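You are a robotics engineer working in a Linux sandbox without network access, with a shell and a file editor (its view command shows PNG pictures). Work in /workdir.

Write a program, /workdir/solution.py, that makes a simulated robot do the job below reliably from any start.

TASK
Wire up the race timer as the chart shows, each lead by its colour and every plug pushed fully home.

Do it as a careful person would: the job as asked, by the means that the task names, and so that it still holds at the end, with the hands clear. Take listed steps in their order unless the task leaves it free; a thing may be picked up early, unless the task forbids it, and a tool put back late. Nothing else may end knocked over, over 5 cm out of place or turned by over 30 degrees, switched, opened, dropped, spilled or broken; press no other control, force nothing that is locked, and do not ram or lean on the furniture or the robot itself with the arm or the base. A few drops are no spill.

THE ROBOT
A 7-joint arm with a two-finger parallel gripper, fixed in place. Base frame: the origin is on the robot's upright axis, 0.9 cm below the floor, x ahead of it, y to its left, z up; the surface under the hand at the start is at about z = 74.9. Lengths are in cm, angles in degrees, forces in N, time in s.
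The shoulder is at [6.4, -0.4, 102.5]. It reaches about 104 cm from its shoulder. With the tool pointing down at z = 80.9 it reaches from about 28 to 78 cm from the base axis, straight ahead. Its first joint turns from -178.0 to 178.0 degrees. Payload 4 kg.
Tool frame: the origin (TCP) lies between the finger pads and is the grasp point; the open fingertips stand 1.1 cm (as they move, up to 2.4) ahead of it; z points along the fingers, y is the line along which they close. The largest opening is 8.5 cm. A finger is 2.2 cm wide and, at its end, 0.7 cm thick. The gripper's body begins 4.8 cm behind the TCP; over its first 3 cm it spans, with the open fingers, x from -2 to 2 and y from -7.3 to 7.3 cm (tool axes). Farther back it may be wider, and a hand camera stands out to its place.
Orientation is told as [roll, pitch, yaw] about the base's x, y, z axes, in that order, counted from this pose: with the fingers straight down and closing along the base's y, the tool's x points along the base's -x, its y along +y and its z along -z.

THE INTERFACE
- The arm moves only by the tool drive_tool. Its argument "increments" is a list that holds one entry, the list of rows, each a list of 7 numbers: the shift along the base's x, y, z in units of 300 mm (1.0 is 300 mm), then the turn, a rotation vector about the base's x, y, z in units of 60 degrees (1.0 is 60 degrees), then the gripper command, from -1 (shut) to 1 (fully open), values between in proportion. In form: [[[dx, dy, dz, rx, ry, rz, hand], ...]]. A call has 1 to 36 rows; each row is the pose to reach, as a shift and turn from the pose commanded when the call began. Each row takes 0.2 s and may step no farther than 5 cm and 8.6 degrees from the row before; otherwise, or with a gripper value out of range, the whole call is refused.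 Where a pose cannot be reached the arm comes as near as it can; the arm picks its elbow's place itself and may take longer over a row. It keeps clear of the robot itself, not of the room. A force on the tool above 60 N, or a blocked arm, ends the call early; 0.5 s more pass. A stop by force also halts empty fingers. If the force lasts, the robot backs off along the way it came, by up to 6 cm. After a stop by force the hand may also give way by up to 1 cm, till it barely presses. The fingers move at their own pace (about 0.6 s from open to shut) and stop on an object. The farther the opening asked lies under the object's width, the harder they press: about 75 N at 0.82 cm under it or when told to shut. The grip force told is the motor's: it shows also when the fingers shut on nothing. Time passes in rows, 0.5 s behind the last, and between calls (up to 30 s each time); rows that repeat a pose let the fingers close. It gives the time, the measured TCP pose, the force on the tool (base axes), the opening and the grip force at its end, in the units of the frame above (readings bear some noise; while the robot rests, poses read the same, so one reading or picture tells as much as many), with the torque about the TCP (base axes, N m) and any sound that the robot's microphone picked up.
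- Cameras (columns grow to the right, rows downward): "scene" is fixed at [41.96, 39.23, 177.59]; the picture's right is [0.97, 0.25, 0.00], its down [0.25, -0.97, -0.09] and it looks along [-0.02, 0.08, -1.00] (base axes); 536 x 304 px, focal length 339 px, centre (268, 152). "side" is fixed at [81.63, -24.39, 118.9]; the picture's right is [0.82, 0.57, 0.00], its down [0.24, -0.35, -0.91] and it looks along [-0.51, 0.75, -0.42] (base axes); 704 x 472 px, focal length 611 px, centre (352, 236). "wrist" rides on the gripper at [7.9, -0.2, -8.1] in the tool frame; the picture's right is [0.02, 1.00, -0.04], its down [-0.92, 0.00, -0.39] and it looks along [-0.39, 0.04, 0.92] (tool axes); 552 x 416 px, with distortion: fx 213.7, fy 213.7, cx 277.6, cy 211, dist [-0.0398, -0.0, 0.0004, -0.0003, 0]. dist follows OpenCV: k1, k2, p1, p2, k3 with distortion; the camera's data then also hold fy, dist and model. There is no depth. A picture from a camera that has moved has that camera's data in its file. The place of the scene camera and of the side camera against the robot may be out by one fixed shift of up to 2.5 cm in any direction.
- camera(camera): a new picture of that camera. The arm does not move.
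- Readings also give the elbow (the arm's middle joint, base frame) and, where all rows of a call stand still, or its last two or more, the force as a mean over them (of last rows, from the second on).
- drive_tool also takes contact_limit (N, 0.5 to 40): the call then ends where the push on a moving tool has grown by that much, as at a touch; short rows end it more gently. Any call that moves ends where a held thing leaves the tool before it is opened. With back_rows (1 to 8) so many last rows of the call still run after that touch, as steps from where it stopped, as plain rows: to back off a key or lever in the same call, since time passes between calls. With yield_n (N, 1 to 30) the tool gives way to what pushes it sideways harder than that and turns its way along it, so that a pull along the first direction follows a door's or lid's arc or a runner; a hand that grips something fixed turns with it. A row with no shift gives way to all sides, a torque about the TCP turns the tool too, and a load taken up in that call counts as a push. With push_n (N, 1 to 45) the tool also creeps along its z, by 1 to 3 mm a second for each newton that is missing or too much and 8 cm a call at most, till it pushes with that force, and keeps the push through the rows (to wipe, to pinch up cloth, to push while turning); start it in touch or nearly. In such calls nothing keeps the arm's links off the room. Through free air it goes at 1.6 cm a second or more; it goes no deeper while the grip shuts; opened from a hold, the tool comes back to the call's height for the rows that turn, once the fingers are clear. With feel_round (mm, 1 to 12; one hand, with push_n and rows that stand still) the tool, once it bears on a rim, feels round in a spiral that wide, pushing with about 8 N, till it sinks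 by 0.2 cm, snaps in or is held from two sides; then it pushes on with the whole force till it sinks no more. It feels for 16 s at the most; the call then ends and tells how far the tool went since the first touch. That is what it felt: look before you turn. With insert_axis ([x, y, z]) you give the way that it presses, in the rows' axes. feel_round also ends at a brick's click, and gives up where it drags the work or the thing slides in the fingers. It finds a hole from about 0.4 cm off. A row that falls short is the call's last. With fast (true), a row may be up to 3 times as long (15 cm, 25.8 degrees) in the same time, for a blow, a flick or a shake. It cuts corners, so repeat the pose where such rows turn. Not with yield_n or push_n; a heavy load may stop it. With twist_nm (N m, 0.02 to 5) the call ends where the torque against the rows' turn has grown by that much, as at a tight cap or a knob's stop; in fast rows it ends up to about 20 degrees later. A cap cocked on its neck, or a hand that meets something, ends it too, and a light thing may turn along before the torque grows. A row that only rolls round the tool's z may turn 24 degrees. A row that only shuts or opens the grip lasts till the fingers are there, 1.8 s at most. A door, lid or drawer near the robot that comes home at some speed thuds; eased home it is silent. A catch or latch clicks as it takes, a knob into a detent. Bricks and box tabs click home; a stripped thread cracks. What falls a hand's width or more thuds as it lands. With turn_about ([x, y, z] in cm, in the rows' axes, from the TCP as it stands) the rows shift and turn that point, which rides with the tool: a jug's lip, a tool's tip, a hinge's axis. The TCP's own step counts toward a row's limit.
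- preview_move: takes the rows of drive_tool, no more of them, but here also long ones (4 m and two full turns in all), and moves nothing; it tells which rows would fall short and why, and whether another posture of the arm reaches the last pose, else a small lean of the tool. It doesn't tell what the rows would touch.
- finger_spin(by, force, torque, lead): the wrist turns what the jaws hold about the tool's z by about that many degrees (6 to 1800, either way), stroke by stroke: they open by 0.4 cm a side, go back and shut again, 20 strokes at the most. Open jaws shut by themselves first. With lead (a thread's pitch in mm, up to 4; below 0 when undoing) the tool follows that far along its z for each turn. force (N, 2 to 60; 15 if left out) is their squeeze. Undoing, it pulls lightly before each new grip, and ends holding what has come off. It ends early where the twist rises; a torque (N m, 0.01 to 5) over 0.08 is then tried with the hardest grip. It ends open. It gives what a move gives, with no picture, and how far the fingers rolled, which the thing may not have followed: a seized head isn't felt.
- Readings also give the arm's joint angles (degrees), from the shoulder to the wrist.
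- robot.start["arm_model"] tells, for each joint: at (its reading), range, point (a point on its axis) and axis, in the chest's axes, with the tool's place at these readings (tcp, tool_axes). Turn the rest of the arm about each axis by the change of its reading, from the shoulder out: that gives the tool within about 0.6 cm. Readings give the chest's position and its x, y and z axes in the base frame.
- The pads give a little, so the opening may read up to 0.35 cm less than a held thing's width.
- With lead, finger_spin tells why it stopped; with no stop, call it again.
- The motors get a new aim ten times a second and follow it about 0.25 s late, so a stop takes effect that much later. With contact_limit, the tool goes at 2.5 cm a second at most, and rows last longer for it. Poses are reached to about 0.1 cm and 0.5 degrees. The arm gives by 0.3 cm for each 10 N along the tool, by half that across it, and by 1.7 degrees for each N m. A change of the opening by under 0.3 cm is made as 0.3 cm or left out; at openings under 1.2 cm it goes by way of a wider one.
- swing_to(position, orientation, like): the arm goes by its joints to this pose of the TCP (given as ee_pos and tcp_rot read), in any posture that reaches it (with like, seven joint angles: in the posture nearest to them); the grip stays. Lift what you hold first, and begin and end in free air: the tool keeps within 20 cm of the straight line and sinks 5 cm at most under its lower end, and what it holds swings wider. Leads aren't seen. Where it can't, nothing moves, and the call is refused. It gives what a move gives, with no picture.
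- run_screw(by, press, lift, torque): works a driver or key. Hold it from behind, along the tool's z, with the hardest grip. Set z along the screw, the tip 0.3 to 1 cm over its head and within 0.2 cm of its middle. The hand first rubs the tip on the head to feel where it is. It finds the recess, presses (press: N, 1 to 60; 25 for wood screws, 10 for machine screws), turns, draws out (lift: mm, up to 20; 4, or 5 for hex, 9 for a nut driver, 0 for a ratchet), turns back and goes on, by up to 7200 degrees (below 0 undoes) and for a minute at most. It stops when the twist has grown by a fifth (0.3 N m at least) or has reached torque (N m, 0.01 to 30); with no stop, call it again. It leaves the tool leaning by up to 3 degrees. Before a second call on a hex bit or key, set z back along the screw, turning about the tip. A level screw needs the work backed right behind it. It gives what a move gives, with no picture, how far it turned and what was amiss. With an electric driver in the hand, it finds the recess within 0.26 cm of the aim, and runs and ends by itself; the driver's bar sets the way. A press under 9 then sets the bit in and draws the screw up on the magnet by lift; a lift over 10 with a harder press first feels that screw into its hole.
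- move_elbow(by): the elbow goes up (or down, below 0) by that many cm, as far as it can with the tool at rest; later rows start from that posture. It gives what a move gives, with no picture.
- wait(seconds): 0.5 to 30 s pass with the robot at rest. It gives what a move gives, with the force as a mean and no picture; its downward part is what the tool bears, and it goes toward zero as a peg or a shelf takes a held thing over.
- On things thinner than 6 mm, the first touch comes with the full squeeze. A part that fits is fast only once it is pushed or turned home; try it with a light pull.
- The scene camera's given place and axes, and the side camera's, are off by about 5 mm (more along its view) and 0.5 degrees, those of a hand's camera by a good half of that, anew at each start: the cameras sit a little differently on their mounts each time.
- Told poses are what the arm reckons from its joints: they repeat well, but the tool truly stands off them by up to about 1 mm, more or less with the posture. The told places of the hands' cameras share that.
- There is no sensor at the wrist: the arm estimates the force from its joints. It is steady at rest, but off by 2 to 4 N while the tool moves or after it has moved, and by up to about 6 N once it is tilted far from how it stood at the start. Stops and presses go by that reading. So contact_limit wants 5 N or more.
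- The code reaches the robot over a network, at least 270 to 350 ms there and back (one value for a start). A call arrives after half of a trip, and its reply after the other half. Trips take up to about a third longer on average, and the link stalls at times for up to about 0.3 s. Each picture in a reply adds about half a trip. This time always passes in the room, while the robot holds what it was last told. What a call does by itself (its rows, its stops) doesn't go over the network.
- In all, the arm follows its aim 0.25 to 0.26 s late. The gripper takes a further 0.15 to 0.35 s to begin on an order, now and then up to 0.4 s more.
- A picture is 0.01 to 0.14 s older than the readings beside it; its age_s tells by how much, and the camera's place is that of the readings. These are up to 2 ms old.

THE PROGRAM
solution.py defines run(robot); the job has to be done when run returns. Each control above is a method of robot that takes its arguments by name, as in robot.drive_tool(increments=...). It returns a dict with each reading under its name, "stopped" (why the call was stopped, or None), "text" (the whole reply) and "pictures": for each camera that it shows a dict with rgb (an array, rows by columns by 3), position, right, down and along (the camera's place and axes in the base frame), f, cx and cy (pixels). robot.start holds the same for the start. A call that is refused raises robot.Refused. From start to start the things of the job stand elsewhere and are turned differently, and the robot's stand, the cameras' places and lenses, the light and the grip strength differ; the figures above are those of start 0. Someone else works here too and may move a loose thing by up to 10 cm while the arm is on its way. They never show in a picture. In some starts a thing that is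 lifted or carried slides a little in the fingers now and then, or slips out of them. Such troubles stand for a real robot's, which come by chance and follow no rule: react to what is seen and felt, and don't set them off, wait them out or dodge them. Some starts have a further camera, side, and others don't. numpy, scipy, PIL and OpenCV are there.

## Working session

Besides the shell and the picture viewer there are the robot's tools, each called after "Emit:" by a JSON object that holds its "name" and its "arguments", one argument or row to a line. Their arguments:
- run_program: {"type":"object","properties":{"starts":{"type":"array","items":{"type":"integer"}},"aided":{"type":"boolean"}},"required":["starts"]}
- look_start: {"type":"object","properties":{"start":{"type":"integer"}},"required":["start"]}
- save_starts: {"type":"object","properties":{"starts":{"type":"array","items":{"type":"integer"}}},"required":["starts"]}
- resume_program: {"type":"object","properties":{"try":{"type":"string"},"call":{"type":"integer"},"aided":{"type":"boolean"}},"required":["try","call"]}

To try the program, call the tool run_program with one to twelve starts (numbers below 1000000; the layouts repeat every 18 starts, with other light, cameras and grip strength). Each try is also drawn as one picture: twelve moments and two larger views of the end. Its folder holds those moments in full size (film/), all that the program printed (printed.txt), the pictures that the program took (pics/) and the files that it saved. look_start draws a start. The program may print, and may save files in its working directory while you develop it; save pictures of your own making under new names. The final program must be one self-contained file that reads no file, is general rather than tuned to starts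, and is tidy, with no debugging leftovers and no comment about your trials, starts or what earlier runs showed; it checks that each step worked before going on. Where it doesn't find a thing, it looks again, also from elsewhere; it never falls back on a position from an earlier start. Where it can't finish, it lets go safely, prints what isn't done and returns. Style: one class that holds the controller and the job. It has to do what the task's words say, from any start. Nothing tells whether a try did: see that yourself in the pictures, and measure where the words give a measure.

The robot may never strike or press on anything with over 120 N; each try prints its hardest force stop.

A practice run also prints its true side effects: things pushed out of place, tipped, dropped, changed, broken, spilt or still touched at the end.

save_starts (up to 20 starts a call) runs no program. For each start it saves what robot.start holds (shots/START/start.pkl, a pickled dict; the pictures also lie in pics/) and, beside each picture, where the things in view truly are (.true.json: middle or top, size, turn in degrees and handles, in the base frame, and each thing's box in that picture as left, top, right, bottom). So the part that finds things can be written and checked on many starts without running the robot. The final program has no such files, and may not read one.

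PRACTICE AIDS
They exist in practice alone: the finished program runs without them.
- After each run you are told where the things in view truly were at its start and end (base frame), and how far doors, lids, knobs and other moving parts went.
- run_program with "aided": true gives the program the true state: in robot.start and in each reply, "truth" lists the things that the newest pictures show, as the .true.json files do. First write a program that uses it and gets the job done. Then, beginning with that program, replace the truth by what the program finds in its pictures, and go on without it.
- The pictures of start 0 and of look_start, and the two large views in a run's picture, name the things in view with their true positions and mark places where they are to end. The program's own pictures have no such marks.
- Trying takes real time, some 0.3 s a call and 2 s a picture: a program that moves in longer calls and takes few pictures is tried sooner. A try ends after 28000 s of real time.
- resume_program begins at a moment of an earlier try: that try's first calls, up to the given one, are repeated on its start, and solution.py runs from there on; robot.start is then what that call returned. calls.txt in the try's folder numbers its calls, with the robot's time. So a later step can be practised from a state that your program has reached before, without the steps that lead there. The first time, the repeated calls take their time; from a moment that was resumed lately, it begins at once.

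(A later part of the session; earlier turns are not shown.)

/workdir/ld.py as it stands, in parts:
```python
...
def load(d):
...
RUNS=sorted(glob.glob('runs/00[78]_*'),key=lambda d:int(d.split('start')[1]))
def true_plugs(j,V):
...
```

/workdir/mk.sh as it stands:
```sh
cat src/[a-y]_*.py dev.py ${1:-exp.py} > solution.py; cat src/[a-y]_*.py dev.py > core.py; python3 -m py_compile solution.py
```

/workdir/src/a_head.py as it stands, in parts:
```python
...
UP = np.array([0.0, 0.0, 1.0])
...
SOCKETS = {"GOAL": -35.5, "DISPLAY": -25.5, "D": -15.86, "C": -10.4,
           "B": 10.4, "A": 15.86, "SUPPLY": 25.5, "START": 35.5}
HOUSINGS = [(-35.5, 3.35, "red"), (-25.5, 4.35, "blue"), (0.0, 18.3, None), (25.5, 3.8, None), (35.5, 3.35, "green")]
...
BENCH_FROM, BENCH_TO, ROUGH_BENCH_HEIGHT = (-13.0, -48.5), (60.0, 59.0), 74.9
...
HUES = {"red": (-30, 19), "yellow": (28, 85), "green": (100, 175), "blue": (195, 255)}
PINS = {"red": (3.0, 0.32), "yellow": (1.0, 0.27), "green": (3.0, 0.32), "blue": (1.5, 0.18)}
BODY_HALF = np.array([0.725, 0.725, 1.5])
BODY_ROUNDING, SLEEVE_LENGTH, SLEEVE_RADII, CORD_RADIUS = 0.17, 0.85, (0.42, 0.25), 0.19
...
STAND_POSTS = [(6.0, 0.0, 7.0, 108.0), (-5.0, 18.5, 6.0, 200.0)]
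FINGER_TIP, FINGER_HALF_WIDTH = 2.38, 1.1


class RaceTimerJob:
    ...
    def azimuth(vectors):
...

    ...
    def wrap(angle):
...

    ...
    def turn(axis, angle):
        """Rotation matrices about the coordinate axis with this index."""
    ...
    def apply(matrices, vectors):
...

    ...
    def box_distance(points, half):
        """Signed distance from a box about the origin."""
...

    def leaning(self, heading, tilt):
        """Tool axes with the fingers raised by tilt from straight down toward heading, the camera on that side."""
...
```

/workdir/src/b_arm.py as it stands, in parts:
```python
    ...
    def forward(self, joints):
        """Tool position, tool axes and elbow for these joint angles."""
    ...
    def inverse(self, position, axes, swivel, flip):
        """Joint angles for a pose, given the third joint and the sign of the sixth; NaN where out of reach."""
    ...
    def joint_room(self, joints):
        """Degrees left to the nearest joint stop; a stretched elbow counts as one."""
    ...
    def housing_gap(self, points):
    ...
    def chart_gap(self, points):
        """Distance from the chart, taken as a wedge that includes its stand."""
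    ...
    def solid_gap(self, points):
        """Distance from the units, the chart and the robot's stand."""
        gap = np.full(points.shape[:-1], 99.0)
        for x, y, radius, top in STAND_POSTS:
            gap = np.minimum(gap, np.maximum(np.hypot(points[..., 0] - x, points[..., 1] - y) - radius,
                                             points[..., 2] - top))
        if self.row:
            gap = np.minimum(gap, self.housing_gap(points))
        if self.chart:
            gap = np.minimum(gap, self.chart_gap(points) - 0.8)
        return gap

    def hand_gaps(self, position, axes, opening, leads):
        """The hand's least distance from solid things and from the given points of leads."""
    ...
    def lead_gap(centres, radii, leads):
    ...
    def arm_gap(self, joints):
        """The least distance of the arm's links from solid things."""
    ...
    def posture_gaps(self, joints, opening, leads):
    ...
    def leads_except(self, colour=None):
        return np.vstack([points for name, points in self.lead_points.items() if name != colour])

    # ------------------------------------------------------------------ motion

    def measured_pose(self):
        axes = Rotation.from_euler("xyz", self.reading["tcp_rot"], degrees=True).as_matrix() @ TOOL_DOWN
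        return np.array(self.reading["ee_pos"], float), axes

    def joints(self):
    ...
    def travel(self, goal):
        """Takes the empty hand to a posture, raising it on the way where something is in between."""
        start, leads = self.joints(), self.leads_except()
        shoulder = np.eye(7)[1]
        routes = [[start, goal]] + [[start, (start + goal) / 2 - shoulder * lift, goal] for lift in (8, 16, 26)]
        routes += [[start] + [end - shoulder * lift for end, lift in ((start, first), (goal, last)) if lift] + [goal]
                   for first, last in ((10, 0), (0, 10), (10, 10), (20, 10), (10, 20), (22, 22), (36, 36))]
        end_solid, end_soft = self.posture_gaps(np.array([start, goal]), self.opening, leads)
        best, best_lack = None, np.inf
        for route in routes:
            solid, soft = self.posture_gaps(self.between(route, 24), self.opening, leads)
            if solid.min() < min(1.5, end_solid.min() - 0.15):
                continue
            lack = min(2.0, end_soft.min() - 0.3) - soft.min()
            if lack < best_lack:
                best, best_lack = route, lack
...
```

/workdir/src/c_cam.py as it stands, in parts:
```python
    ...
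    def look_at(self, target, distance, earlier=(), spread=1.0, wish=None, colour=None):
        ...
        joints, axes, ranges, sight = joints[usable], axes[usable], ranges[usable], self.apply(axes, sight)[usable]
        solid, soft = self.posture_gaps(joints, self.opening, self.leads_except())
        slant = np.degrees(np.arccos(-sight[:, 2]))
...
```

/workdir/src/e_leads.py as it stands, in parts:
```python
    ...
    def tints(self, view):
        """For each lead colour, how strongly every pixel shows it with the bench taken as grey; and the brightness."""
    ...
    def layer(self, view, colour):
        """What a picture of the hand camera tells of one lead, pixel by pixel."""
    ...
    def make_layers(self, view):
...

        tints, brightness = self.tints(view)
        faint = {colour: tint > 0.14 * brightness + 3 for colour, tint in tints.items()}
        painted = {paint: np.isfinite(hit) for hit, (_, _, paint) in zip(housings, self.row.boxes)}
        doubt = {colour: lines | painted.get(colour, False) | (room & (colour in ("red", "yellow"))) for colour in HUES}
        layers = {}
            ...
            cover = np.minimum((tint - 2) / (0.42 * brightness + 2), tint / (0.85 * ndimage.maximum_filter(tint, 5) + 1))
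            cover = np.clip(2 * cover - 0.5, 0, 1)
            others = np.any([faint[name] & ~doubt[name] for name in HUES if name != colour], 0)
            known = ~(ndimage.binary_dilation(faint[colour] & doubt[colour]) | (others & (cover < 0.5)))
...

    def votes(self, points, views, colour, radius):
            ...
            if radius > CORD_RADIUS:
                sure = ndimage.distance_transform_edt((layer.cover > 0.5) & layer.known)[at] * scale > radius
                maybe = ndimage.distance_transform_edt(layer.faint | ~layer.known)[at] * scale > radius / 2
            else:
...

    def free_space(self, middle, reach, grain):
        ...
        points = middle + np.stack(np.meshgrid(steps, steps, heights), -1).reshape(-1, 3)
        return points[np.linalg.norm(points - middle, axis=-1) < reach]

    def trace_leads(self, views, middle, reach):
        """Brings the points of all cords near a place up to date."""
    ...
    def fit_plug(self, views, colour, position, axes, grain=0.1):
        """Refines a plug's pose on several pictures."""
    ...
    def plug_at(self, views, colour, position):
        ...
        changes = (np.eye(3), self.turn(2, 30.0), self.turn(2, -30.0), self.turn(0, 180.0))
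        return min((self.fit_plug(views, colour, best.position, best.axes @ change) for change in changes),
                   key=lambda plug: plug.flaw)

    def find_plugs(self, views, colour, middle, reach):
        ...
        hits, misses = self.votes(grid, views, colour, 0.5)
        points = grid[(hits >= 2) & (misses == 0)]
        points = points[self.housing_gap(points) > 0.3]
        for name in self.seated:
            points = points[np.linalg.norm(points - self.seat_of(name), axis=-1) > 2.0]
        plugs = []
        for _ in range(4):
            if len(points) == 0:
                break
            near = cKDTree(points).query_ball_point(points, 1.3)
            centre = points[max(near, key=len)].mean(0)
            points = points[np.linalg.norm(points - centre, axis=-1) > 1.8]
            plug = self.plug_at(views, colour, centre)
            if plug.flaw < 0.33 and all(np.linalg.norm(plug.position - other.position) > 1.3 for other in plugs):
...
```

```bash
cd /workdir && python3 - <<'E'
s=open('src/e_leads.py').read()
s=s.replace('''        faint = {colour: tint > 0.14 * brightness + 3 for colour, tint in tints.items()}
''','''        faint = {colour: tint > (0.27 if colour in WARM else 0.13) * brightness + 4 for colour, tint in tints.items()}
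''')
s=s.replace('(colour in ("red", "yellow"))','(colour in WARM)')
s=s.replace('''            cover = np.clip(2 * cover - 0.5, 0, 1)
''','''            vivid = ndimage.binary_opening(tint > (0.42 if colour in WARM else 0.26) * brightness + 3, np.ones((2, 2)))
            cover = np.clip(2 * cover - 0.5, 0, 1) * ndimage.binary_dilation(vivid, iterations=2)
''')
s=s.replace('''                sure = ndimage.distance_transform_edt((layer.cover > 0.5) & layer.known)[at] * scale > radius
''','''                thickness = ndimage.distance_transform_edt((layer.cover > 0.5) & layer.known)[at] * scale
                sure = (thickness > radius) & (thickness < 3 * radius)
''')
s=s.replace('''        return points[np.linalg.norm(points - middle, axis=-1) < reach]
''','''        points = points[np.linalg.norm(points - middle, axis=-1) < reach]
        return points[(self.chart_gap(points) > -1.0) & ((points - self.row.origin) @ self.row.away > BENCH_FROM[0])]
''')
s=s.replace('''        points = grid[(hits >= 2) & (misses == 0)]
        points = points[self.housing_gap(points) > 0.3]
        for name in self.seated:
            points = points[np.linalg.norm(points - self.seat_of(name), axis=-1) > 2.0]
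        plugs = []
        for _ in range(4):
            if len(points) == 0:
                break
            near = cKDTree(points).query_ball_point(points, 1.3)
            centre = points[max(near, key=len)].mean(0)
            points = points[np.linalg.norm(points - centre, axis=-1) > 1.8]
''','''        likely = (hits >= 2) & (misses <= (hits >= 4))
        points, weights = grid[likely], (hits - 2 * misses)[likely] ** 2.0
        weights *= self.housing_gap(points) > 0.3
        for name in self.seated:
            weights *= np.linalg.norm(points - self.seat_of(name), axis=-1) > 2.0
        plugs = []
        near = cKDTree(points).query_ball_point(points, 0.8)
        for _ in range(5):
            if not weights.any():
                break
            cluster = max(near, key=lambda members: weights[members].sum())
            centre = np.average(points[cluster], 0, weights[cluster])
            weights *= np.linalg.norm(points - centre, axis=-1) > 2.0
''')
s=s.replace('''        return min((self.fit_plug(views, colour, best.position, best.axes @ change) for change in changes),
                   key=lambda plug: plug.flaw)
''','''        return self.settled(min((self.fit_plug(views, colour, best.position, best.axes @ change) for change in changes),
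                                key=lambda plug: plug.flaw))

    def settled(self, plug):
        """The plug laid exactly flat, if it nearly lies so on the bench."""
        height = self.bench + BODY_HALF[0] * self.row.size
        plug.flat = (plug.position[2] < height + 0.22 and abs(plug.axes[2, 2]) < 0.1
                     and np.abs(plug.axes[2, :2]).max() > 0.96)
        if plug.flat:
            plug.position = np.array([*plug.position[:2], height])
            plug.axes = self.turn(2, self.azimuth(plug.axes[:, 2])) @ self.turn(1, 90.0)
        return plug
''')
open('src/e_leads.py','w').write(s)
s=open('src/a_head.py').read()
s=s.replace('PINS = {"red": (3.0, 0.32), "yellow": (1.0, 0.27), "green": (3.0, 0.32), "blue": (1.5, 0.18)}','WARM = ("red", "yellow")\nPINS = {"red": (3.05, 0.32), "yellow": (1.0, 0.27), "green": (3.05, 0.32), "blue": (1.47, 0.18)}')
s=s.replace("FINGER_TIP, FINGER_HALF_WIDTH = 2.38, 1.1","FINGER_TIP, FINGER_HALF_WIDTH = 2.38, 1.1\nOPEN, HOLDING, APPROACH = 2.8, 1.5, 5.0")
s=s.replace("BODY_HALF = np.array([0.725, 0.725, 1.5])","BODY_HALF, SEAT_GAP = np.array([0.725, 0.725, 1.5]), 0.15")
open('src/a_head.py','w').write(s)
s=open('src/b_arm.py').read()
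s=s.replace('''        """Distance from the units, the chart and the robot's stand."""
        gap = np.full(points.shape[:-1], 99.0)
        for x, y, radius, top in STAND_POSTS:
''','''        """Distance from the units, the seated plugs, the chart and the robot's stand."""
        gap = np.full(points.shape[:-1], 99.0)
        plugs = [(*self.sockets[name][:2], 1.0, self.sockets[name][2] + 4.2) for name in self.seated]
        for x, y, radius, top in STAND_POSTS + plugs:
''')
s=s.replace('''        return np.vstack([points for name, points in self.lead_points.items() if name != colour])
''','''        return np.vstack([points for name, points in self.lead_points.items() if name != colour])

    def keep_out(self, colour=None):
        """The points of the other leads, with the cord that must stand up from each of their seated plugs."""
        columns = [self.sockets[name] + np.outer(np.arange(4, 11), UP) for name in self.seated
                   if self.seated[name] != colour]
        return np.vstack(columns + [self.leads_except(colour)])
''')
s=s.replace("start, leads = self.joints(), self.leads_except()","start, leads = self.joints(), self.keep_out()")
open('src/b_arm.py','w').write(s)
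s=open('src/c_cam.py').read()
s=s.replace("self.posture_gaps(joints, self.opening, self.leads_except())","self.posture_gaps(joints, self.opening, self.keep_out())")
open('src/c_cam.py','w').write(s)
E
cat > src/f_plan.py <<'E'
    # ------------------------------------------------------------------ planning
    # A grip holds a plug's middle at `hold` in the tool frame, its pin turned by `slant` from the fingers' way,
    # away from the camera. With the pin upright, the tool therefore leans by that slant.

    def seat_of(self, name):
        """The middle of a plug's body when it is home in this socket."""
        return self.sockets[name] + UP * (BODY_HALF[2] * self.row.size + SEAT_GAP)

    def pin_length(self, colour):
        return PINS[colour][0] * self.row.size

    def carry_height(self, colour):
        return self.seat_of("A")[2] + self.pin_length(colour) + 1.3

    def anchor_of(self, colour):
        """Where the lead's other plug is seated, or None."""
        return next((self.seat_of(name) for name in self.wiring[colour] if name in self.seated), None)

    def postures(self, positions, axes):
        """The best joint angles for each row of positions with the same axes, and what that posture costs."""
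        options = np.array([self.inverse(positions, axes[:, None], swivel, flip)
                            for swivel in (0.0, -30.0, 30.0) for flip in (1, -1)])
        room = self.joint_room(options).min(-1)
        costs = (0.03 * np.abs(options[..., 0, 2]) + 0.02 * np.abs(options[..., 0, 4]) + 0.3 * np.maximum(12 - room, 0)
                 + 0.04 * np.ptp(options, axis=2).max(-1))
        costs = np.where((room > 3) & (self.arm_gap(options).min(-1) > 0.5), costs, np.inf)
        best = costs.argmin(0), np.arange(len(axes))
        return options[best], costs[best]

    def grips(self, plug, slants):
        """The ways in which the plug can be taken, the best first."""
        side, roll, slant, shift = np.array(list(product((0, 90, 180, 270), (0, -12, 12, -24, 24), slants, (0, -0.4, 0.4)))).T
        axes = plug.axes @ self.turn(2, side + roll) @ self.turn(1, slant)
        position = plug.position + np.outer(shift, plug.axes[:, 2]) - axes[..., 2] * 1.5
        lowest = (position[:, 2] + axes[:, 2, 2] * FINGER_TIP - np.abs(axes[:, 2, 0]) * FINGER_HALF_WIDTH
                  - np.abs(axes[:, 2, 1]) * (OPEN / 2 + 0.6))
        on_housing = self.housing_gap(np.array([*plug.position[:2], self.bench])) < 0
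        floor = self.row.origin[2] if on_housing else self.bench
        upward = UP - axes[..., 1] * axes[:, 2, 1:2]
        position += upward * (np.maximum(floor + 0.18 - lowest, 0) / np.maximum(upward[:, 2], 0.05))[:, None]
        hold = self.apply(np.swapaxes(axes, 1, 2), plug.position - position)
        face = np.array(list(product(np.linspace(-0.55, 0.55, 8), [0.0], np.linspace(-1.3, 1.3, 14))))
        face = hold[:, None] + face @ self.turn(1, slant)
        touching = ((np.abs(face[..., 0]) < FINGER_HALF_WIDTH) & (face[..., 2] < FINGER_TIP)).mean(-1)
        costs = 0.12 * np.abs(roll) + 2 * np.abs(shift) + 25 * np.maximum(0.55 - touching, 0)
        keep = (touching > 0.2) & (axes[:, 2, 2] < -0.1)
        position, axes, slant, hold, costs = position[keep], axes[keep], slant[keep], hold[keep], costs[keep]

        rise = UP * max(self.carry_height(plug.colour) - 1.5 - plug.position[2], 1.5)
        stops = np.stack([position - axes[..., 2] * back for back in np.linspace(0, APPROACH, 5)]
                         + [position + rise / 2, position + rise], 1)
        joints, posture_costs = self.postures(stops, axes)
        own = (self.lead_points[plug.colour] - plug.position) @ plug.axes
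        own = self.lead_points[plug.colour][self.box_distance(own, BODY_HALF + [0, 0, 0.8]) > 0.7]
        solid, soft = self.hand_gaps(stops[:, :5], axes[:, None], OPEN, np.vstack([own, self.leads_except(plug.colour)]))
        lifted, hooked = self.hand_gaps(stops[:, 5:], axes[:, None], HOLDING, self.leads_except(plug.colour))
        solid = np.minimum(solid.min(-1), lifted.min(-1))
        costs += (posture_costs + 8 * np.maximum(0.6 - solid, 0) + 10 * np.clip(0.4 - soft.min(-1), 0, 1.5)
                  + 3 * np.clip(0.4 - hooked.min(-1), 0, 1.5) + np.where(solid > 0.1, 0, np.inf))
        return [Record(plug=plug, colour=plug.colour, position=position[k], axes=axes[k], slant=slant[k], hold=hold[k],
                       rise=rise, before=joints[k, 4], after=joints[k, 6], cost=costs[k])
                for k in np.argsort(costs) if np.isfinite(costs[k])]

    def waiting_place(self, name, colour):
        """Where a plug is held to be looked at before it goes in: off the housing, if that has its colour."""
        painted = any(paint == colour and place == SOCKETS[name] for place, _, paint in HOUSINGS)
        place = self.seat_of(name) + self.row.away * (6.5 if painted else 0.0)
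        return np.array([*place[:2], self.carry_height(colour)])

    def seating(self, grip, name):
        """The best heading for putting a gripped plug into a socket."""
        seat = self.seat_of(name)
        headings = self.azimuth(seat - self.shoulder) + np.arange(-130.0, 131, 10)
        axes = self.leaning(headings, grip.slant)
        home = seat - axes @ grip.hold
        stops = np.stack([home + self.waiting_place(name, grip.colour) - seat, home + UP * self.pin_length(grip.colour),
                          home, home - axes[..., 2] * 3.0], 1)
        joints, costs = self.postures(stops, axes)
        solid, soft = self.hand_gaps(stops, axes[:, None], OPEN, self.keep_out(grip.colour))
        own = np.zeros((0, 3)) if self.anchor_of(grip.colour) is None else self.anchor_of(grip.colour) + np.outer((3, 5, 7), UP)
        soft = np.minimum(soft, self.hand_gaps(stops, axes[:, None], OPEN, own)[1])
        change = np.nan_to_num(joints[:, 0] - grip.after)
        twist = np.abs(change[:, 0] + change[:, 4] + change[:, 6])
        costs += (6 * np.maximum(0.6 - solid.min(-1), 0) + np.where(solid.min(-1) > 0.15, 0, np.inf)
                  + 3 * np.clip(1.2 - soft.min(-1), 0, 4) + 0.012 * np.abs(change).max(-1)
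                  + 0.04 * np.maximum(twist - 70, 0) + 0.025 * np.abs(self.wrap(headings - self.row.heading)))
        best = costs.argmin()
        return Record(grip=grip, socket=name, heading=headings[best], joints=joints[best, 0], cost=grip.cost + costs[best])

    def plan_seating(self, plug, names):
        """The best way to take the plug and put it into one of these sockets, or None."""
        grips = self.grips(plug, (30, 40, 50, 58, 65, 72, 80))
        for grip in grips:
            grip.cost += 0.1 * max(62 - grip.slant, grip.slant - 72, 0)
        grips.sort(key=lambda grip: grip.cost)
        varied = []
        for grip in grips:
            if all(grip.slant != other.slant or grip.axes[:, 1] @ other.axes[:, 1] < 0.8 for other in varied):
                varied.append(grip)
        plans = [self.seating(grip, name) for grip in varied[:14] for name in names]
        return min((plan for plan in plans if np.isfinite(plan.cost)), key=lambda plan: plan.cost, default=None)

    def moved_to(self, joints, hold, places):
        """The postures changed at the shoulder and the elbow so that the held point comes to these places."""
        def held(angles):
            position, axes, _ = self.forward(angles)
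            return position + axes @ hold

        steps = np.eye(7)[[0, 1, 3]]
        for _ in range(5):
            now = held(joints)
            slopes = np.stack([held(joints + step) - now for step in steps], -1)
            joints = joints + np.clip(self.apply(np.linalg.pinv(slopes, 0.02), places - now), -15, 15) @ steps
        return joints

    def route_costs(self, routes, grip):
        """Rates routes (rows of postures) for carrying a plug."""
        shares = np.linspace(0, 1, 9)[:, None]
        joints = (routes[:, :-1, None] * (1 - shares) + routes[:, 1:, None] * shares).reshape(len(routes), -1, 7)
        leads = self.keep_out(grip.colour)
        leads = leads[leads[:, 2] > self.bench + 2.0]
        solid, soft = self.posture_gaps(joints, HOLDING, leads)
        position, axes, _ = self.forward(joints)
        places, pin = position + axes @ grip.hold, axes @ self.turn(1, -grip.slant)[:, 2]
        plug = places[..., None, :] + pin[..., None, :] * np.linspace(-1, 0.9 + self.pin_length(grip.colour), 4)[:, None]
        solid = np.minimum(solid, np.minimum(self.solid_gap(plug), plug[..., 2] - self.bench).min(-1) - 0.8)
        soft = np.minimum(soft, self.lead_gap(plug, 0.8, leads))
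        costs = (40 * np.maximum(np.minimum(solid[:, [0, -1]].min(-1), 1.0) - solid.min(-1), 0)
                 + np.where(solid[:, 1:].min(-1) < 0, 100, 0) + 3 * np.clip(1.5 - soft.min(-1), 0, 4)
                 + 6 * np.clip(1.5 - soft, 0, 4).mean(-1) + 0.25 * np.linalg.norm(np.diff(places, axis=1), axis=-1).sum(-1)
                 + 1.5 * np.maximum(places[..., 2].max(-1) - self.carry_height(grip.colour) - 2.0, 0)
                 + 0.02 * np.abs(np.diff(routes, axis=1)).max(-1).sum(-1) + 0.7 * routes.shape[1]
                 + np.where(self.joint_room(routes[:, 1:]).min(-1) > 2, 0, 500))
        anchor = self.anchor_of(grip.colour)
        if anchor is not None:
            spans = np.linalg.norm(places - anchor, axis=-1)
            costs += 5 * np.maximum(spans.max(-1) - spans[:, [0, -1]].max(-1) - 0.7, 0)
            costs += 1.5 * np.maximum(0.75 * spans[:, [0, -1]].min(-1) - spans.min(-1), 0)
        return costs

    def plan_route(self, start, goal, grip):
        """Postures by which a held plug gets to the goal: low, clear of things and without straining its cord."""
        position, axes, _ = self.forward(np.array([start, goal]))
        first, last = position + axes @ grip.hold
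        best = np.array([start, goal])
        best_cost = self.route_costs(best[None], grip)[0]
        for count in (1, 2, 3):
            shares = np.arange(1, count + 1)[:, None] / (count + 1)
            guess = np.hstack([first + (last - first) * shares, shares])
            guess[:, 2] = self.carry_height(grip.colour) + 0.5
            for width in (1.0, 0.6, 0.3):
                guesses = guess + self.random.normal(size=(40, count, 4)) * [3.5, 3.5, 1.2, 0.22] * width
                guesses[0] = guess
                corners = self.moved_to(start + (goal - start) * np.clip(guesses[..., 3:], 0, 1), grip.hold, guesses[..., :3])
                routes = np.concatenate([np.tile(start, (40, 1, 1)), corners, np.tile(goal, (40, 1, 1))], 1)
                costs = self.route_costs(routes, grip)
                guess = guesses[costs.argmin()]
                if costs.min() < best_cost:
                    best, best_cost = routes[costs.argmin()], costs.min()
        return best if best_cost < 100 else None

E
sh mk.sh; cat > t13.py <<'E'
from ld import *
from multiprocessing import Pool
cv2.setNumThreads(1)
def one(d):
    j,V=load(d); T=true_plugs(j,V); out=[]; t0=time.time()
    for side in(-1,1):
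        M=j.row.origin+j.row.way*side*22+j.row.away*14; M[2]=j.bench
        j.trace_leads([v for v in V if v.tag=='half%d'%side],M,30)
    out.append('%s trace %.1f %s'%(d,time.time()-t0,{c:(len(p),int((p[:,2]>j.bench+2.5).sum())) for c,p in j.lead_points.items()}))
    for c in ('yellow','blue','green','red'):
        P=sorted([t for t in T if t.colour==c],key=lambda t:t.position@j.row.way); N=sorted(j.wiring[c],key=SOCKETS.get)
        for p,n in zip(P,N):
            j.settled(p); t0=time.time(); pl=j.plan_seating(p,[n]); t1=time.time()
            s='  %-6s %-7s r%.0f pin%4.0f rs%.0f '%(c,n,np.linalg.norm((p.position-j.shoulder)[:2]),j.wrap(j.azimuth(p.axes[:,2])-j.azimuth(j.shoulder-p.position)),np.linalg.norm((j.sockets[n]-j.shoulder)[:2]))
            if pl:
                r=j.plan_route(pl.grip.after,pl.joints,pl.grip)
                s+='cost %.1f/%.1f slant %d head %4d hold %s q %s route %s  %.1f %.1f'%(pl.grip.cost,pl.cost,pl.grip.slant,j.wrap(pl.heading-j.row.heading),pl.grip.hold,pl.joints.round().astype(int),None if r is None else (len(r),round(float(j.route_costs(r[None],pl.grip)[0]),1)),t1-t0,time.time()-t1)
            else:
                g=j.grips(p,range(40,141,10)); s+='NONE; any grip: '+str(g and (round(g[0].cost,1),g[0].slant,g[0].hold))
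            out.append(s)
        for n in N: j.seated[n]=c
        a=np.linspace(0,np.pi,30)[:,None]; A,B=j.seat_of(N[0]),j.seat_of(N[1]); j.lead_points[c]=(A+B)/2+(A-B)/2*np.cos(a)+UP*(3+6*np.sin(a))
    return '\n'.join(out)
if __name__=='__main__':
    print('\n'.join(Pool(2).map(one,RUNS[:int(sys.argv[1])])))
E
export OMP_NUM_THREADS=1 OPENBLAS_NUM_THREADS=1; time python3 t13.py 18
```

```text
runs/007_start0 trace 2.7 {'red': (368, 2), 'yellow': (350, 16), 'green': (484, 60), 'blue': (286, 5)}
  yellow A       r66 pin  -4 rs54 cost 11.2/18.2 slant 80 head   54 hold [ 0.09 -0.    2.01] q [ 40  67   0 128  61 -87  13] route (5, 14.4)  0.0 0.4
  yellow SUPPLY  r67 pin  -8 rs59 NONE; any grip: (np.float64(0.3), np.float64(90.0), array([0.  , 0.  , 1.84]))
  blue   DISPLAY r67 pin  45 rs52 cost 2.3/7.5 slant 80 head    9 hold [0.09 0.   2.01] q [  1  65   0 124  54 -85   7] route (5, 11.7)  0.1 0.4
  blue   D       r58 pin  57 rs50 cost 0.9/6.6 slant 72 head   29 hold [ 0.2 -0.   2.1] q [ -2  58   0 127  77 -73   5] route (4, 13.0)  0.1 0.4
  green  B       r65 pin -40 rs52 cost 1.3/8.4 slant 80 head   49 hold [ 0.09 -0.    2.01] q [ 32  64   0 133  63 -87  15] route (5, 15.2)  0.0 0.4
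  green  START   r69 pin -14 rs65 NONE; any grip: (np.float64(3.5), np.float64(90.0), array([ 0.  , -0.  ,  2.25]))
  red    GOAL    r67 pin  27 rs57 cost 7.5/12.2 slant 80 head    0 hold [0.16 0.   2.41] q [ -5  62   0 119  51 -81   1] route (5, 10.6)  0.0 0.4
  red    C       r62 pin  -4 rs49 cost 1.2/7.9 slant 80 head   25 hold [ 0.09 -0.    2.01] q [  5  66   0 136  66 -89  20] route (5, 14.9)  0.0 0.5
runs/007_start1 trace 2.6 {'red': (347, 2), 'yellow': (309, 14), 'green': (367, 10), 'blue': (313, 9)}
  yellow A       r59 pin  -5 rs49 cost 1.1/7.8 slant 80 head   54 hold [0.09 0.   2.02] q [ 37  72   0 134  67 -90  24] route (4, 13.9)  0.0 0.4
  yellow SUPPLY  r59 pin  -7 rs54 cost 1.1/8.2 slant 80 head   54 hold [ 0.09 -0.    2.02] q [ 59  72   0 135  46 -99  20] route (4, 13.5)  0.0 0.4
  blue   DISPLAY r62 pin -23 rs49 cost 1.2/6.8 slant 80 head    4 hold [ 0.09 -0.    2.02] q [ -1  68   0 129  56 -90  14] route (5, 11.1)  0.0 0.4
  blue   D       r67 pin -24 rs46 cost 7.9/14.5 slant 80 head   26 hold [0.16 0.   2.43] q [ -9  69   0 130  83 -82  18] route (5, 16.2)  0.0 0.4
  green  B       r58 pin -16 rs47 cost 1.2/9.6 slant 80 head   48 hold [ 0.09 -0.    2.02] q [ 28  69   0 139  69 -90  26] route (5, 13.6)  0.1 0.4
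  green  START   r72 pin -46 rs60 NONE; any grip: (np.float64(3.5), np.float64(90.0), array([0.  , 0.  , 2.27]))
  red    GOAL    r62 pin  22 rs54 cost 1.2/6.4 slant 80 head   -4 hold [0.09 0.   2.02] q [ -6  64   0 124  51 -85   6] route (5, 10.9)  0.0 0.4
  red    C       r62 pin -10 rs45 cost 1.2/9.3 slant 80 head   23 hold [0.09 0.   2.02] q [ -1  71   0 141  72 -89  31] route (4, 23.5)  0.0 0.5
runs/007_start2 trace 2.6 {'red': (304, 2), 'yellow': (291, 10), 'green': (166, 4), 'blue': (253, 0)}
  yellow A       r68 pin -62 rs53 cost 1.3/9.9 slant 80 head   -5 hold [ 0.1  -0.    2.04] q [  80   74  -30  119  -66 -111    3] route (4, 14.5)  0.0 0.3
  yellow SUPPLY  r71 pin  -0 rs59 NONE; any grip: (np.float64(0.2), np.float64(100.0), array([-0.1 ,  0.  ,  2.04]))
  blue   DISPLAY r55 pin -17 rs45 cost 1.2/7.7 slant 72 head   26 hold [0.21 0.   2.14] q [-18  60   0 127  73 -74   7] route (5, 10.7)  0.0 0.4
  blue   D       r53 pin   3 rs43 cost 1.1/7.4 slant 80 head   39 hold [ 0.1  -0.    2.04] q [-18  69   0 132  85 -81  22] route (4, 14.6)  0.0 0.4
  green  B       r58 pin -76 rs50 cost 1.5/8.7 slant 72 head  -20 hold [0.21 0.   2.14] q [ 79  63 -30 117 -82 -98   7] route (5, 15.0)  0.1 0.4
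  green  START   r83 pin -95 rs66 NONE; any grip: []
  red    GOAL    r65 pin  13 rs48 cost 1.5/7.6 slant 80 head   14 hold [0.1  0.   2.04] q [-26  64   0 123  71 -82   7] route (5, 12.4)  0.0 0.4
  red    C       r60 pin   3 rs44 cost 1.3/9.7 slant 72 head  -43 hold [0.21 0.   2.14] q [ 62  63 -30 125 -89 -99  -4] route (5, 16.6)  0.0 0.4
runs/007_start3 trace 2.6 {'red': (336, 7), 'yellow': (298, 11), 'green': (447, 27), 'blue': (333, 19)}
  yellow A       r61 pin -29 rs50 cost 2.3/8.1 slant 80 head   49 hold [-0.3  -0.    2.08] q [ 36  68   0 134  65 -89  20] route (5, 13.4)  0.1 0.4
  yellow SUPPLY  r66 pin -67 rs54 cost 1.3/10.2 slant 80 head   49 hold [0.09 0.   2.02] q [ 57  70   0 135  45 -98  18] route (5, 14.2)  0.1 0.4
  blue   DISPLAY r60 pin  21 rs53 NONE; any grip: []
  blue   D       r56 pin  12 rs49 cost 1.8/6.1 slant 72 head   22 hold [-0.18 -0.    2.23] q [ -3  58   0 128  77 -73   6] route (4, 13.6)  0.1 0.4
  green  B       r60 pin -23 rs49 cost 0.9/8.1 slant 72 head   53 hold [0.2  0.   2.11] q [ 27  56   0 130  78 -73   6] route (4, 15.0)  0.0 0.4
  green  START   r71 pin -19 rs60 NONE; any grip: (np.float64(1.6), np.float64(90.0), array([0.  , 0.  , 1.85]))
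  red    GOAL    r70 pin  44 rs59 cost 7.7/12.6 slant 80 head   -6 hold [ 0.16 -0.    2.42] q [ -3  62   0 117  50 -80   0] route (5, 10.4)  0.0 0.4
  red    C       r57 pin   9 rs48 cost 1.2/7.9 slant 80 head   18 hold [0.09 0.   2.02] q [  3  67   0 137  67 -89  22] route (4, 14.0)  0.1 0.5
runs/007_start4 trace 2.6 {'red': (275, 3), 'yellow': (308, 16), 'green': (417, 7), 'blue': (286, 4)}
  yellow A       r70 pin -44 rs56 cost 7.9/15.2 slant 80 head   52 hold [ 0.16 -0.    2.43] q [ 49  70   0 133  44 -97  16] route (4, 14.2)  0.0 0.4
  yellow SUPPLY  r76 pin -14 rs62 NONE; any grip: (np.float64(0.3), np.float64(100.0), array([-0.09, -0.  ,  2.03]))
  blue   DISPLAY r61 pin  22 rs48 cost 1.2/8.2 slant 80 head   17 hold [0.09 0.   2.03] q [ -1  68   0 128  58 -88  14] route (5, 10.9)  0.1 0.4
  blue   D       r58 pin  17 rs47 cost 1.1/7.2 slant 80 head   39 hold [0.09 0.   2.03] q [ -3  68   0 128  81 -82  16] route (4, 14.5)  0.1 0.4
  green  B       r69 pin  24 rs53 NONE; any grip: (np.float64(0.4), np.float64(90.0), array([0.  , 0.  , 1.86]))
  green  START   r80 pin  -6 rs69 NONE; any grip: (np.float64(1.5), np.float64(110.0), array([-0.23,  0.  ,  2.14]))
  red    GOAL    r63 pin  24 rs52 cost 1.2/6.5 slant 80 head    6 hold [0.09 0.   2.03] q [ -8  64   0 126  54 -86   8] route (5, 11.1)  0.0 0.4
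  red    C       r58 pin   9 rs47 cost 1.0/8.7 slant 72 head  -34 hold [0.2  0.   2.12] q [  65   64  -30  130  -75 -100   -3] route (4, 14.7)  0.0 0.4
runs/007_start5 trace 2.6 {'red': (262, 2), 'yellow': (296, 9), 'green': (279, 4), 'blue': (320, 6)}
  yellow A       r52 pin-100 rs42 cost 2.4/10.3 slant 65 head  -53 hold [0.3  0.   2.15] q [  80   63  -30   99 -111  -97    9] route (5, 11.2)  0.1 0.4
  yellow SUPPLY  r58 pin -85 rs47 cost 2.3/12.4 slant 65 head   76 hold [ 0.3  -0.    2.15] q [ 33  54   0 131  76 -66   6] route (4, 12.8)  0.1 0.4
  blue   DISPLAY r59 pin  36 rs44 cost 0.7/6.3 slant 72 head   49 hold [ 0.19 -0.    2.1 ] q [-29  64   0  89 -62  84 155] route (3, 8.2)  0.1 0.4
  blue   D       r50 pin  39 rs40 cost 0.6/6.6 slant 72 head   31 hold [ 0.19 -0.    2.1 ] q [-35  60   0 130  98 -71  10] route (4, 14.3)  0.1 0.4
  green  B       r58 pin  45 rs40 cost 0.7/7.9 slant 72 head  129 hold [0.19 0.   2.1 ] q [ 24  68   0  73 -39 103 155] route (3, 10.3)  0.1 0.4
  green  START   r66 pin -27 rs54 NONE; any grip: (np.float64(0.4), np.float64(90.0), array([0.  , 0.  , 1.83]))
  red    GOAL    r56 pin  18 rs50 cost 0.6/5.8 slant 72 head    0 hold [0.19 0.   2.1 ] q [-34  57   0 124  67 -72   1] route (4, 10.8)  0.1 0.4
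  red    C       r53 pin  -3 rs39 cost 0.5/8.9 slant 72 head -131 hold [0.19 0.   2.1 ] q [  64   72   30   68   16  101 -140] route (3, 8.8)  0.1 0.4
runs/007_start6 trace 2.5 {'red': (349, 0), 'yellow': (357, 22), 'green': (437, 14), 'blue': (314, 2)}
  yellow A       r67 pin -15 rs54 cost 10.1/16.2 slant 80 head   51 hold [ 0.16 -0.    2.41] q [ 41  67   0 128  61 -87  14] route (4, 14.6)  0.0 0.4
  yellow SUPPLY  r70 pin -39 rs58 cost 7.4/13.7 slant 80 head   50 hold [0.16 0.   2.41] q [ 60  68   0 130  42 -93  12] route (4, 12.9)  0.0 0.4
  blue   DISPLAY r66 pin -12 rs55 NONE; any grip: (np.float64(0.3), np.float64(90.0), array([0.  , 0.  , 1.83]))
  blue   D       r66 pin -32 rs52 NONE; any grip: (np.float64(0.3), np.float64(90.0), array([0.  , 0.  , 1.83]))
  green  B       r73 pin -14 rs52 NONE; any grip: (np.float64(0.4), np.float64(100.0), array([-0.09, -0.  ,  2.  ]))
  green  START   r70 pin  20 rs64 NONE; any grip: (np.float64(0.4), np.float64(90.0), array([0.  , 0.  , 1.83]))
  red    GOAL    r77 pin  62 rs59 NONE; any grip: (np.float64(3.3), np.float64(120.0), array([-0.38, -0.  ,  2.16]))
  red    C       r67 pin  15 rs51 cost 8.3/14.2 slant 80 head   22 hold [ 0.16 -0.    2.41] q [  8  65   0 134  65 -88  18] route (4, 18.1)  0.0 0.4
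runs/007_start7 trace 2.4 {'red': (307, 4), 'yellow': (299, 5), 'green': (343, 3), 'blue': (246, 1)}
  yellow A       r68 pin  25 rs53 cost 8.3/14.6 slant 80 head   -6 hold [0.17 0.   2.46] q [  74   74    0  135  -47 -100  -21] route (5, 14.4)  0.0 0.3
  yellow SUPPLY  r67 pin  19 rs57 cost 8.6/14.7 slant 80 head   44 hold [ 0.17 -0.    2.46] q [ 34  71   0 130  43 -96  15] route (5, 13.6)  0.0 0.3
  blue   DISPLAY r65 pin   7 rs59 cost 1.4/6.6 slant 80 head   -7 hold [0.1  0.   2.05] q [ -8  68   0 120  33 -86   4] route (5, 10.2)  0.0 0.4
  blue   D       r67 pin   5 rs54 NONE; any grip: (np.float64(0.3), np.float64(90.0), array([0.  , 0.  , 1.88]))
  green  B       r68 pin   7 rs52 NONE; any grip: (np.float64(0.3), np.float64(90.0), array([0.  , 0.  , 1.88]))
  green  START   r72 pin -34 rs62 NONE; any grip: (np.float64(3.5), np.float64(90.0), array([ 0. , -0. ,  2.3]))
  red    GOAL    r79 pin  22 rs64 NONE; any grip: (np.float64(2.0), np.float64(110.0), array([-0.24, -0.  ,  2.16]))
  red    C       r62 pin  60 rs53 cost 1.3/6.9 slant 80 head   17 hold [0.1  0.   2.05] q [-12  67   0 129  62 -88  15] route (4, 13.7)  0.0 0.4
runs/007_start8 trace 2.5 {'red': (393, 5), 'yellow': (388, 30), 'green': (260, 1), 'blue': (271, 5)}
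  yellow A       r57 pin  26 rs49 cost 1.2/7.9 slant 80 head   54 hold [ 0.09 -0.    2.02] q [ 40  70   0 135  67 -90  23] route (5, 12.5)  0.1 0.3
  yellow SUPPLY  r61 pin -22 rs53 cost 2.8/11.2 slant 72 head   54 hold [ 0.2  -0.    2.11] q [ 64  62   0 138  42 -87  14] route (5, 15.8)  0.0 0.3
  blue   DISPLAY r57 pin  -2 rs49 cost 0.7/6.5 slant 72 head   14 hold [ 0.2  -0.    2.11] q [ -1  58   0 123  70 -72   1] route (5, 10.5)  0.1 0.4
  blue   D       r53 pin  12 rs46 cost 0.7/6.6 slant 72 head   25 hold [ 0.2  -0.    2.11] q [ -3  59   0 133  80 -74  13] route (4, 14.3)  0.1 0.4
  green  B       r58 pin  34 rs47 cost 4.9/13.0 slant 72 head  128 hold [ 0.2  -0.    2.11] q [ 34  77 -30  55 -22 102 133] route (3, 8.9)  0.1 0.4
  green  START   r74 pin -39 rs60 NONE; any grip: (np.float64(2.0), np.float64(100.0), array([-0.09,  0.  ,  2.02]))
  red    GOAL    r69 pin  -8 rs54 NONE; any grip: (np.float64(0.4), np.float64(90.0), array([0.  , 0.  , 1.85]))
  red    C       r60 pin -16 rs45 cost 1.2/9.5 slant 80 head   22 hold [ 0.09 -0.    2.02] q [  2  70   0 142  72 -89  30] route (5, 17.0)  0.0 0.5
runs/008_start9 trace 2.5 {'red': (196, 0), 'yellow': (311, 60), 'green': (312, 10), 'blue': (314, 10)}
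  yellow A       r61 pin  21 rs52 cost 1.2/7.2 slant 80 head   45 hold [ 0.09 -0.    2.03] q [ 26  71   0 130  63 -89  19] route (5, 13.3)  0.0 0.3
  yellow SUPPLY  r62 pin -11 rs55 NONE; any grip: (np.float64(0.3), np.float64(90.0), array([0.  , 0.  , 1.86]))
  blue   DISPLAY r68 pin  64 rs57 cost 1.3/6.2 slant 80 head   -8 hold [0.09 0.   2.03] q [  3  68   0 123  34 -89   6] route (5, 10.6)  0.1 0.4
  blue   D       r60 pin   6 rs53 cost 1.1/6.2 slant 80 head   11 hold [ 0.09 -0.    2.03] q [ -7  70   0 129  62 -88  16] route (4, 12.8)  0.0 0.4
  green  B       r71 pin  48 rs51 cost 10.1/16.1 slant 80 head   39 hold [ 0.16 -0.    2.43] q [ 18  68   0 133  65 -89  20] route (5, 14.7)  0.0 0.4
  green  START   r79 pin -48 rs60 NONE; any grip: (np.float64(5.3), np.float64(120.0), array([-0.39,  0.  ,  2.18]))
  red    GOAL    r77 pin  29 rs62 NONE; any grip: (np.float64(1.6), np.float64(110.0), array([-0.23, -0.  ,  2.14]))
  red    C       r70 pin  16 rs51 NONE; any grip: (np.float64(0.4), np.float64(90.0), array([0.  , 0.  , 1.86]))
runs/008_start10 trace 2.4 {'red': (145, 1), 'yellow': (173, 0), 'green': (371, 5), 'blue': (295, 7)}
  yellow A       r46 pin -35 rs37 cost 1.3/7.7 slant 72 head  -26 hold [ 0.21 -0.    2.14] q [  76   63    0  132 -100  -69  -16] route (5, 13.0)  0.1 0.3
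  yellow SUPPLY  r50 pin -35 rs42 cost 1.2/7.0 slant 80 head  -53 hold [0.1  0.   2.04] q [  72   72    0   83   52   95 -161] route (3, 9.4)  0.1 0.3
  blue   DISPLAY r56 pin  44 rs43 cost 1.2/6.9 slant 80 head    2 hold [ 0.1  -0.    2.04] q [-77  70   0 131  74 -85  21] route (5, 11.2)  0.1 0.4
  blue   D       r51 pin  30 rs37 cost 1.2/7.4 slant 80 head   55 hold [ 0.1  -0.    2.04] q [-93  74 -30 100 -33  68 152] route (4, 10.5)  0.1 0.4
  green  B       r58 pin  23 rs35 cost 6.1/14.4 slant 80 head  125 hold [0.1  0.   2.04] q [-21  71   0  79 -37 104 163] route (3, 11.7)  0.0 0.4
  green  START   r50 pin   6 rs49 cost 1.2/7.3 slant 80 head  -33 hold [ 0.1  -0.    2.04] q [  73   71    0   81   68   90 -153] route (3, 9.1)  0.1 0.4
  red    GOAL    r63 pin  -4 rs49 cost 1.2/7.0 slant 80 head   -6 hold [0.1  0.   2.04] q [-79  66   0 124  68 -84   9] route (5, 12.1)  0.0 0.4
  red    C       r52 pin -44 rs35 cost 1.4/9.0 slant 72 head -127 hold [0.21 0.   2.14] q [  13   66    0   83   36   98 -161] route (3, 9.7)  0.1 0.4
runs/008_start11 trace 2.5 {'red': (353, 12), 'yellow': (254, 1), 'green': (329, 0), 'blue': (291, 0)}
  yellow A       r67 pin -13 rs51 cost 8.5/17.1 slant 80 head  126 hold [0.16 0.   2.44] q [ 38  77   0  65 -57 101 148] route (3, 9.7)  0.0 0.4
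  yellow SUPPLY  r62 pin -28 rs57 cost 1.2/8.8 slant 80 head   54 hold [ 0.09 -0.    2.03] q [  67   72    0  134   23 -105   10] route (5, 12.1)  0.0 0.4
  blue   DISPLAY r53 pin -62 rs42 cost 1.2/8.9 slant 72 head  -54 hold [ 0.2  -0.    2.12] q [ 62  61   0 127 -80 -73  -8] route (5, 10.3)  0.1 0.4
  blue   D       r61 pin -81 rs41 cost 2.4/9.0 slant 65 head -100 hold [0.31 0.   2.17] q [  67   63    0   84   42   89 -156] route (3, 10.0)  0.1 0.4
  green  B       r63 pin -11 rs48 cost 1.2/10.3 slant 80 head  131 hold [0.09 0.   2.03] q [ 23  81 -30  60 -29  97 134] route (3, 11.0)  0.0 0.5
  green  START   r72 pin -24 rs65 NONE; any grip: (np.float64(0.4), np.float64(100.0), array([-0.09,  0.  ,  2.03]))
  red    GOAL    r60 pin  22 rs46 cost 1.4/7.2 slant 80 head   13 hold [ 0.09 -0.    2.03] q [-26  66   0 126  73 -83  11] route (5, 11.3)  0.1 0.4
  red    C       r49 pin  36 rs41 cost 1.1/10.7 slant 72 head  -43 hold [0.2  0.   2.12] q [ 68  65 -30 128 -92 -99 -10] route (5, 16.0)  0.1 0.4
runs/008_start12 trace 2.6 {'red': (305, 0), 'yellow': (294, 7), 'green': (308, 0), 'blue': (309, 3)}
  yellow A       r51 pin -45 rs42 cost 1.1/11.7 slant 72 head  122 hold [ 0.2  -0.    2.12] q [ 29  64   0  89 -49  89 159] route (3, 8.6)  0.1 0.4
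  yellow SUPPLY  r64 pin -83 rs48 cost 2.0/14.3 slant 80 head  133 hold [0.09 0.   2.02] q [ 42  73   0  73 -56  99 152] route (3, 11.2)  0.1 0.3
  blue   DISPLAY r50 pin  39 rs39 cost 1.1/7.4 slant 72 head   22 hold [ 0.2  -0.    2.12] q [-35  58   0 128  89 -72   6] route (5, 10.5)  0.1 0.4
  blue   D       r44 pin  34 rs36 cost 1.1/7.6 slant 72 head   56 hold [0.2  0.   2.12] q [-51  64 -30 115 -41  55 157] route (4, 9.2)  0.1 0.4
  green  B       r58 pin  44 rs39 cost 1.3/8.4 slant 80 head  126 hold [ 0.09 -0.    2.02] q [ 24  69   0  81 -45 102 159] route (3, 9.9)  0.1 0.5
  green  START   r65 pin -13 rs55 NONE; any grip: (np.float64(5.2), np.float64(80.0), array([ 0.49, -0.  ,  1.95]))
  red    GOAL    r58 pin  -9 rs45 cost 1.2/6.6 slant 80 head    0 hold [ 0.09 -0.    2.02] q [-40  64   0 130  72 -84  13] route (5, 12.0)  0.0 0.4
  red    C       r48 pin  15 rs35 cost 1.3/11.2 slant 80 head -125 hold [0.09 0.   2.02] q [  72   74   30   73   17  103 -142] route (3, 9.0)  0.1 0.4
runs/008_start13 trace 2.5 {'red': (238, 0), 'yellow': (228, 0), 'green': (245, 0), 'blue': (253, 6)}
  yellow A       r55 pin -30 rs42 cost 1.2/6.4 slant 80 head    0 hold [ 0.09 -0.    2.03] q [ 78  70   0 133 -86 -81 -24] route (5, 13.4)  0.0 0.3
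  yellow SUPPLY  r56 pin  31 rs49 cost 1.2/6.8 slant 80 head    8 hold [ 0.09 -0.    2.03] q [ 77  68   0 125 -78 -82 -12] route (5, 16.6)  0.0 0.3
  blue   DISPLAY r53 pin  37 rs36 cost 1.3/8.0 slant 72 head   56 hold [0.2  0.   2.13] q [-92  67 -30 101 -38  62 148] route (3, 8.4)  0.1 0.3
  blue   D       r44 pin   6 rs33 cost 2.1/9.2 slant 65 head   73 hold [ 0.31 -0.    2.17] q [-86  60 -30 113 -31  57 150] route (4, 9.0)  0.1 0.3
  green  B       r55 pin  18 rs39 cost 1.2/7.2 slant 80 head  -16 hold [ 0.09 -0.    2.03] q [  75   65    0  128 -101  -77  -13] route (4, 19.0)  0.1 0.4
  green  START   r74 pin -15 rs57 NONE; any grip: (np.float64(0.4), np.float64(100.0), array([-0.09, -0.  ,  2.03]))
  red    GOAL    r52 pin  -7 rs41 cost 1.2/7.2 slant 80 head   13 hold [ 0.09 -0.    2.03] q [-88  64   0 125  89 -80  10] route (5, 10.9)  0.1 0.4
  red    C       r46 pin -13 rs33 cost 1.2/8.8 slant 72 head  -57 hold [0.2  0.   2.13] q [  49   57    0  129 -116  -69   -5] route (4, 13.9)  0.1 0.4
runs/008_start14 trace 2.6 {'red': (344, 4), 'yellow': (251, 0), 'green': (357, 6), 'blue': (294, 6)}
  yellow A       r49 pin  16 rs42 cost 0.5/6.3 slant 72 head  -50 hold [0.19 0.   2.09] q [  80   65    0   88   50   89 -158] route (3, 10.6)  0.1 0.3
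  yellow SUPPLY  r49 pin -26 rs49 cost 0.6/6.0 slant 72 head  -51 hold [0.19 0.   2.09] q [  81   73    0   62   48  102 -146] route (3, 8.4)  0.1 0.3
  blue   DISPLAY r50 pin -23 rs35 cost 0.6/7.3 slant 72 head   25 hold [ 0.19 -0.    2.09] q [-67  60   0 132  92 -71  12] route (5, 11.4)  0.1 0.4
  blue   D       r47 pin   1 rs33 cost 1.8/8.5 slant 65 head   71 hold [ 0.3  -0.    2.14] q [-74  59 -30 114 -31  57 150] route (4, 9.7)  0.1 0.4
  green  B       r54 pin -15 rs39 cost 6.6/13.6 slant 72 head  -16 hold [ 0.19 -0.    2.09] q [ 67  63 -30 131 -96 -97 -13] route (5, 17.5)  0.1 0.4
  green  START   r66 pin  -8 rs57 NONE; any grip: (np.float64(0.4), np.float64(90.0), array([0.  , 0.  , 1.83]))
  red    GOAL    r48 pin  25 rs41 cost 0.7/6.4 slant 72 head   52 hold [ 0.19 -0.    2.09] q [-65  63   0  87 -54  89 154] route (3, 7.5)  0.1 0.4
  red    C       r44 pin -11 rs32 cost 4.6/11.6 slant 65 head  -69 hold [0.3  0.   2.14] q [  78   54   30  124   41   51 -156] route (3, 9.1)  0.1 0.4
runs/008_start15 trace 2.6 {'red': (314, 6), 'yellow': (276, 2), 'green': (255, 4), 'blue': (316, 9)}
  yellow A       r59 pin   9 rs44 NONE; any grip: (np.float64(0.3), np.float64(90.0), array([0.  , 0.  , 1.86]))
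  yellow SUPPLY  r54 pin  -7 rs51 cost 0.9/7.5 slant 72 head   -1 hold [0.2  0.   2.12] q [ 75  66 -30 114 -80 -98   7] route (5, 12.5)  0.0 0.3
  blue   DISPLAY r48 pin  -5 rs36 cost 1.5/8.2 slant 72 head   29 hold [ 0.2  -0.    2.12] q [-56  60   0 130  92 -71  11] route (5, 10.8)  0.1 0.4
  blue   D       r48 pin  -1 rs34 cost 0.9/8.3 slant 72 head   55 hold [ 0.2  -0.    2.12] q [-51  59   0 127 115 -69   6] route (4, 14.4)  0.1 0.4
  green  B       r62 pin  50 rs41 cost 1.2/8.5 slant 72 head  124 hold [ 0.2  -0.    2.12] q [  6  62   0  91 -49  90 159] route (3, 10.9)  0.1 0.4
  green  START   r66 pin -16 rs59 cost 7.9/14.7 slant 80 head    5 hold [ 0.16 -0.    2.43] q [  71   71  -30  100  -64 -101   22] route (4, 12.4)  0.0 0.4
  red    GOAL    r58 pin  88 rs41 cost 1.4/6.6 slant 80 head   56 hold [0.09 0.   2.03] q [-56  69   0  83 -57  96 156] route (3, 9.1)  0.1 0.4
  red    C       r42 pin  44 rs34 NONE; any grip: []
runs/008_start16 trace 2.4 {'red': (392, 1), 'yellow': (317, 0), 'green': (316, 37), 'blue': (300, 2)}
  yellow A       r73 pin  30 rs52 NONE; any grip: (np.float64(0.4), np.float64(100.0), array([-0.09,  0.  ,  2.04]))
  yellow SUPPLY  r68 pin -14 rs58 NONE; any grip: (np.float64(0.2), np.float64(90.0), array([0.  , 0.  , 1.87]))
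  blue   DISPLAY r59 pin  25 rs46 cost 1.3/7.7 slant 72 head   22 hold [ 0.21 -0.    2.13] q [-12  61   0 125  72 -74   6] route (5, 11.0)  0.0 0.4
  blue   D       r62 pin   3 rs44 cost 1.1/7.4 slant 80 head   36 hold [ 0.09 -0.    2.04] q [-13  70   0 131  84 -81  21] route (5, 15.1)  0.0 0.4
  green  B       r69 pin  23 rs49 cost 0.4/8.1 slant 72 head  126 hold [-0.  -0.   1.5] q [ 36  72   0  62 -49 102 146] route (3, 10.4)  0.1 0.5
  green  START   r70 pin -13 rs65 NONE; any grip: (np.float64(0.4), np.float64(90.0), array([0.  , 0.  , 1.87]))
  red    GOAL    r63 pin  26 rs50 cost 3.7/9.1 slant 80 head    1 hold [ 0.09 -0.    2.04] q [-15  66   0 129  55 -89  12] route (5, 11.1)  0.0 0.4
  red    C       r59 pin -31 rs44 cost 1.3/9.5 slant 72 head  -37 hold [0.21 0.   2.13] q [  64   66  -30  134  -79 -102  -10] route (5, 15.3)  0.0 0.4
runs/008_start17 trace 2.5 {'red': (411, 15), 'yellow': (386, 38), 'green': (524, 32), 'blue': (322, 3)}
  yellow A       r57 pin -49 rs52 cost 1.2/9.8 slant 80 head   54 hold [0.09 0.   2.02] q [  59   73    0  137   47 -101   22] route (5, 14.1)  0.1 0.4
  yellow SUPPLY  r63 pin -35 rs59 cost 2.4/9.0 slant 80 head   52 hold [0.09 0.   2.02] q [  82   71    0  132   22 -102    9] route (5, 10.6)  0.0 0.4
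  blue   DISPLAY r55 pin -22 rs45 cost 0.8/6.9 slant 72 head   25 hold [ 0.2  -0.    2.11] q [  2  60   0 127  73 -74   7] route (5, 10.6)  0.1 0.4
  blue   D       r52 pin  -5 rs43 cost 1.1/7.0 slant 80 head   38 hold [ 0.09 -0.    2.02] q [  1  70   0 132  85 -81  22] route (5, 13.7)  0.1 0.4
  green  B       r68 pin -21 rs50 NONE; any grip: (np.float64(0.4), np.float64(90.0), array([0.  , 0.  , 1.85]))
  green  START   r82 pin -46 rs66 NONE; any grip: []
  red    GOAL    r65 pin  65 rs48 cost 4.6/10.2 slant 72 head   53 hold [ 0.2  -0.    2.11] q [ -5  66   0  80 -63  86 148] route (3, 8.2)  0.1 0.4
  red    C       r59 pin -18 rs43 cost 5.6/12.5 slant 72 head  -54 hold [-0.18 -0.    2.24] q [ 81  63 -30 116 -97 -99   1] route (5, 15.2)  0.0 0.4
real	0m48.634s
user	1m33.671s
sys	0m1.562s
```

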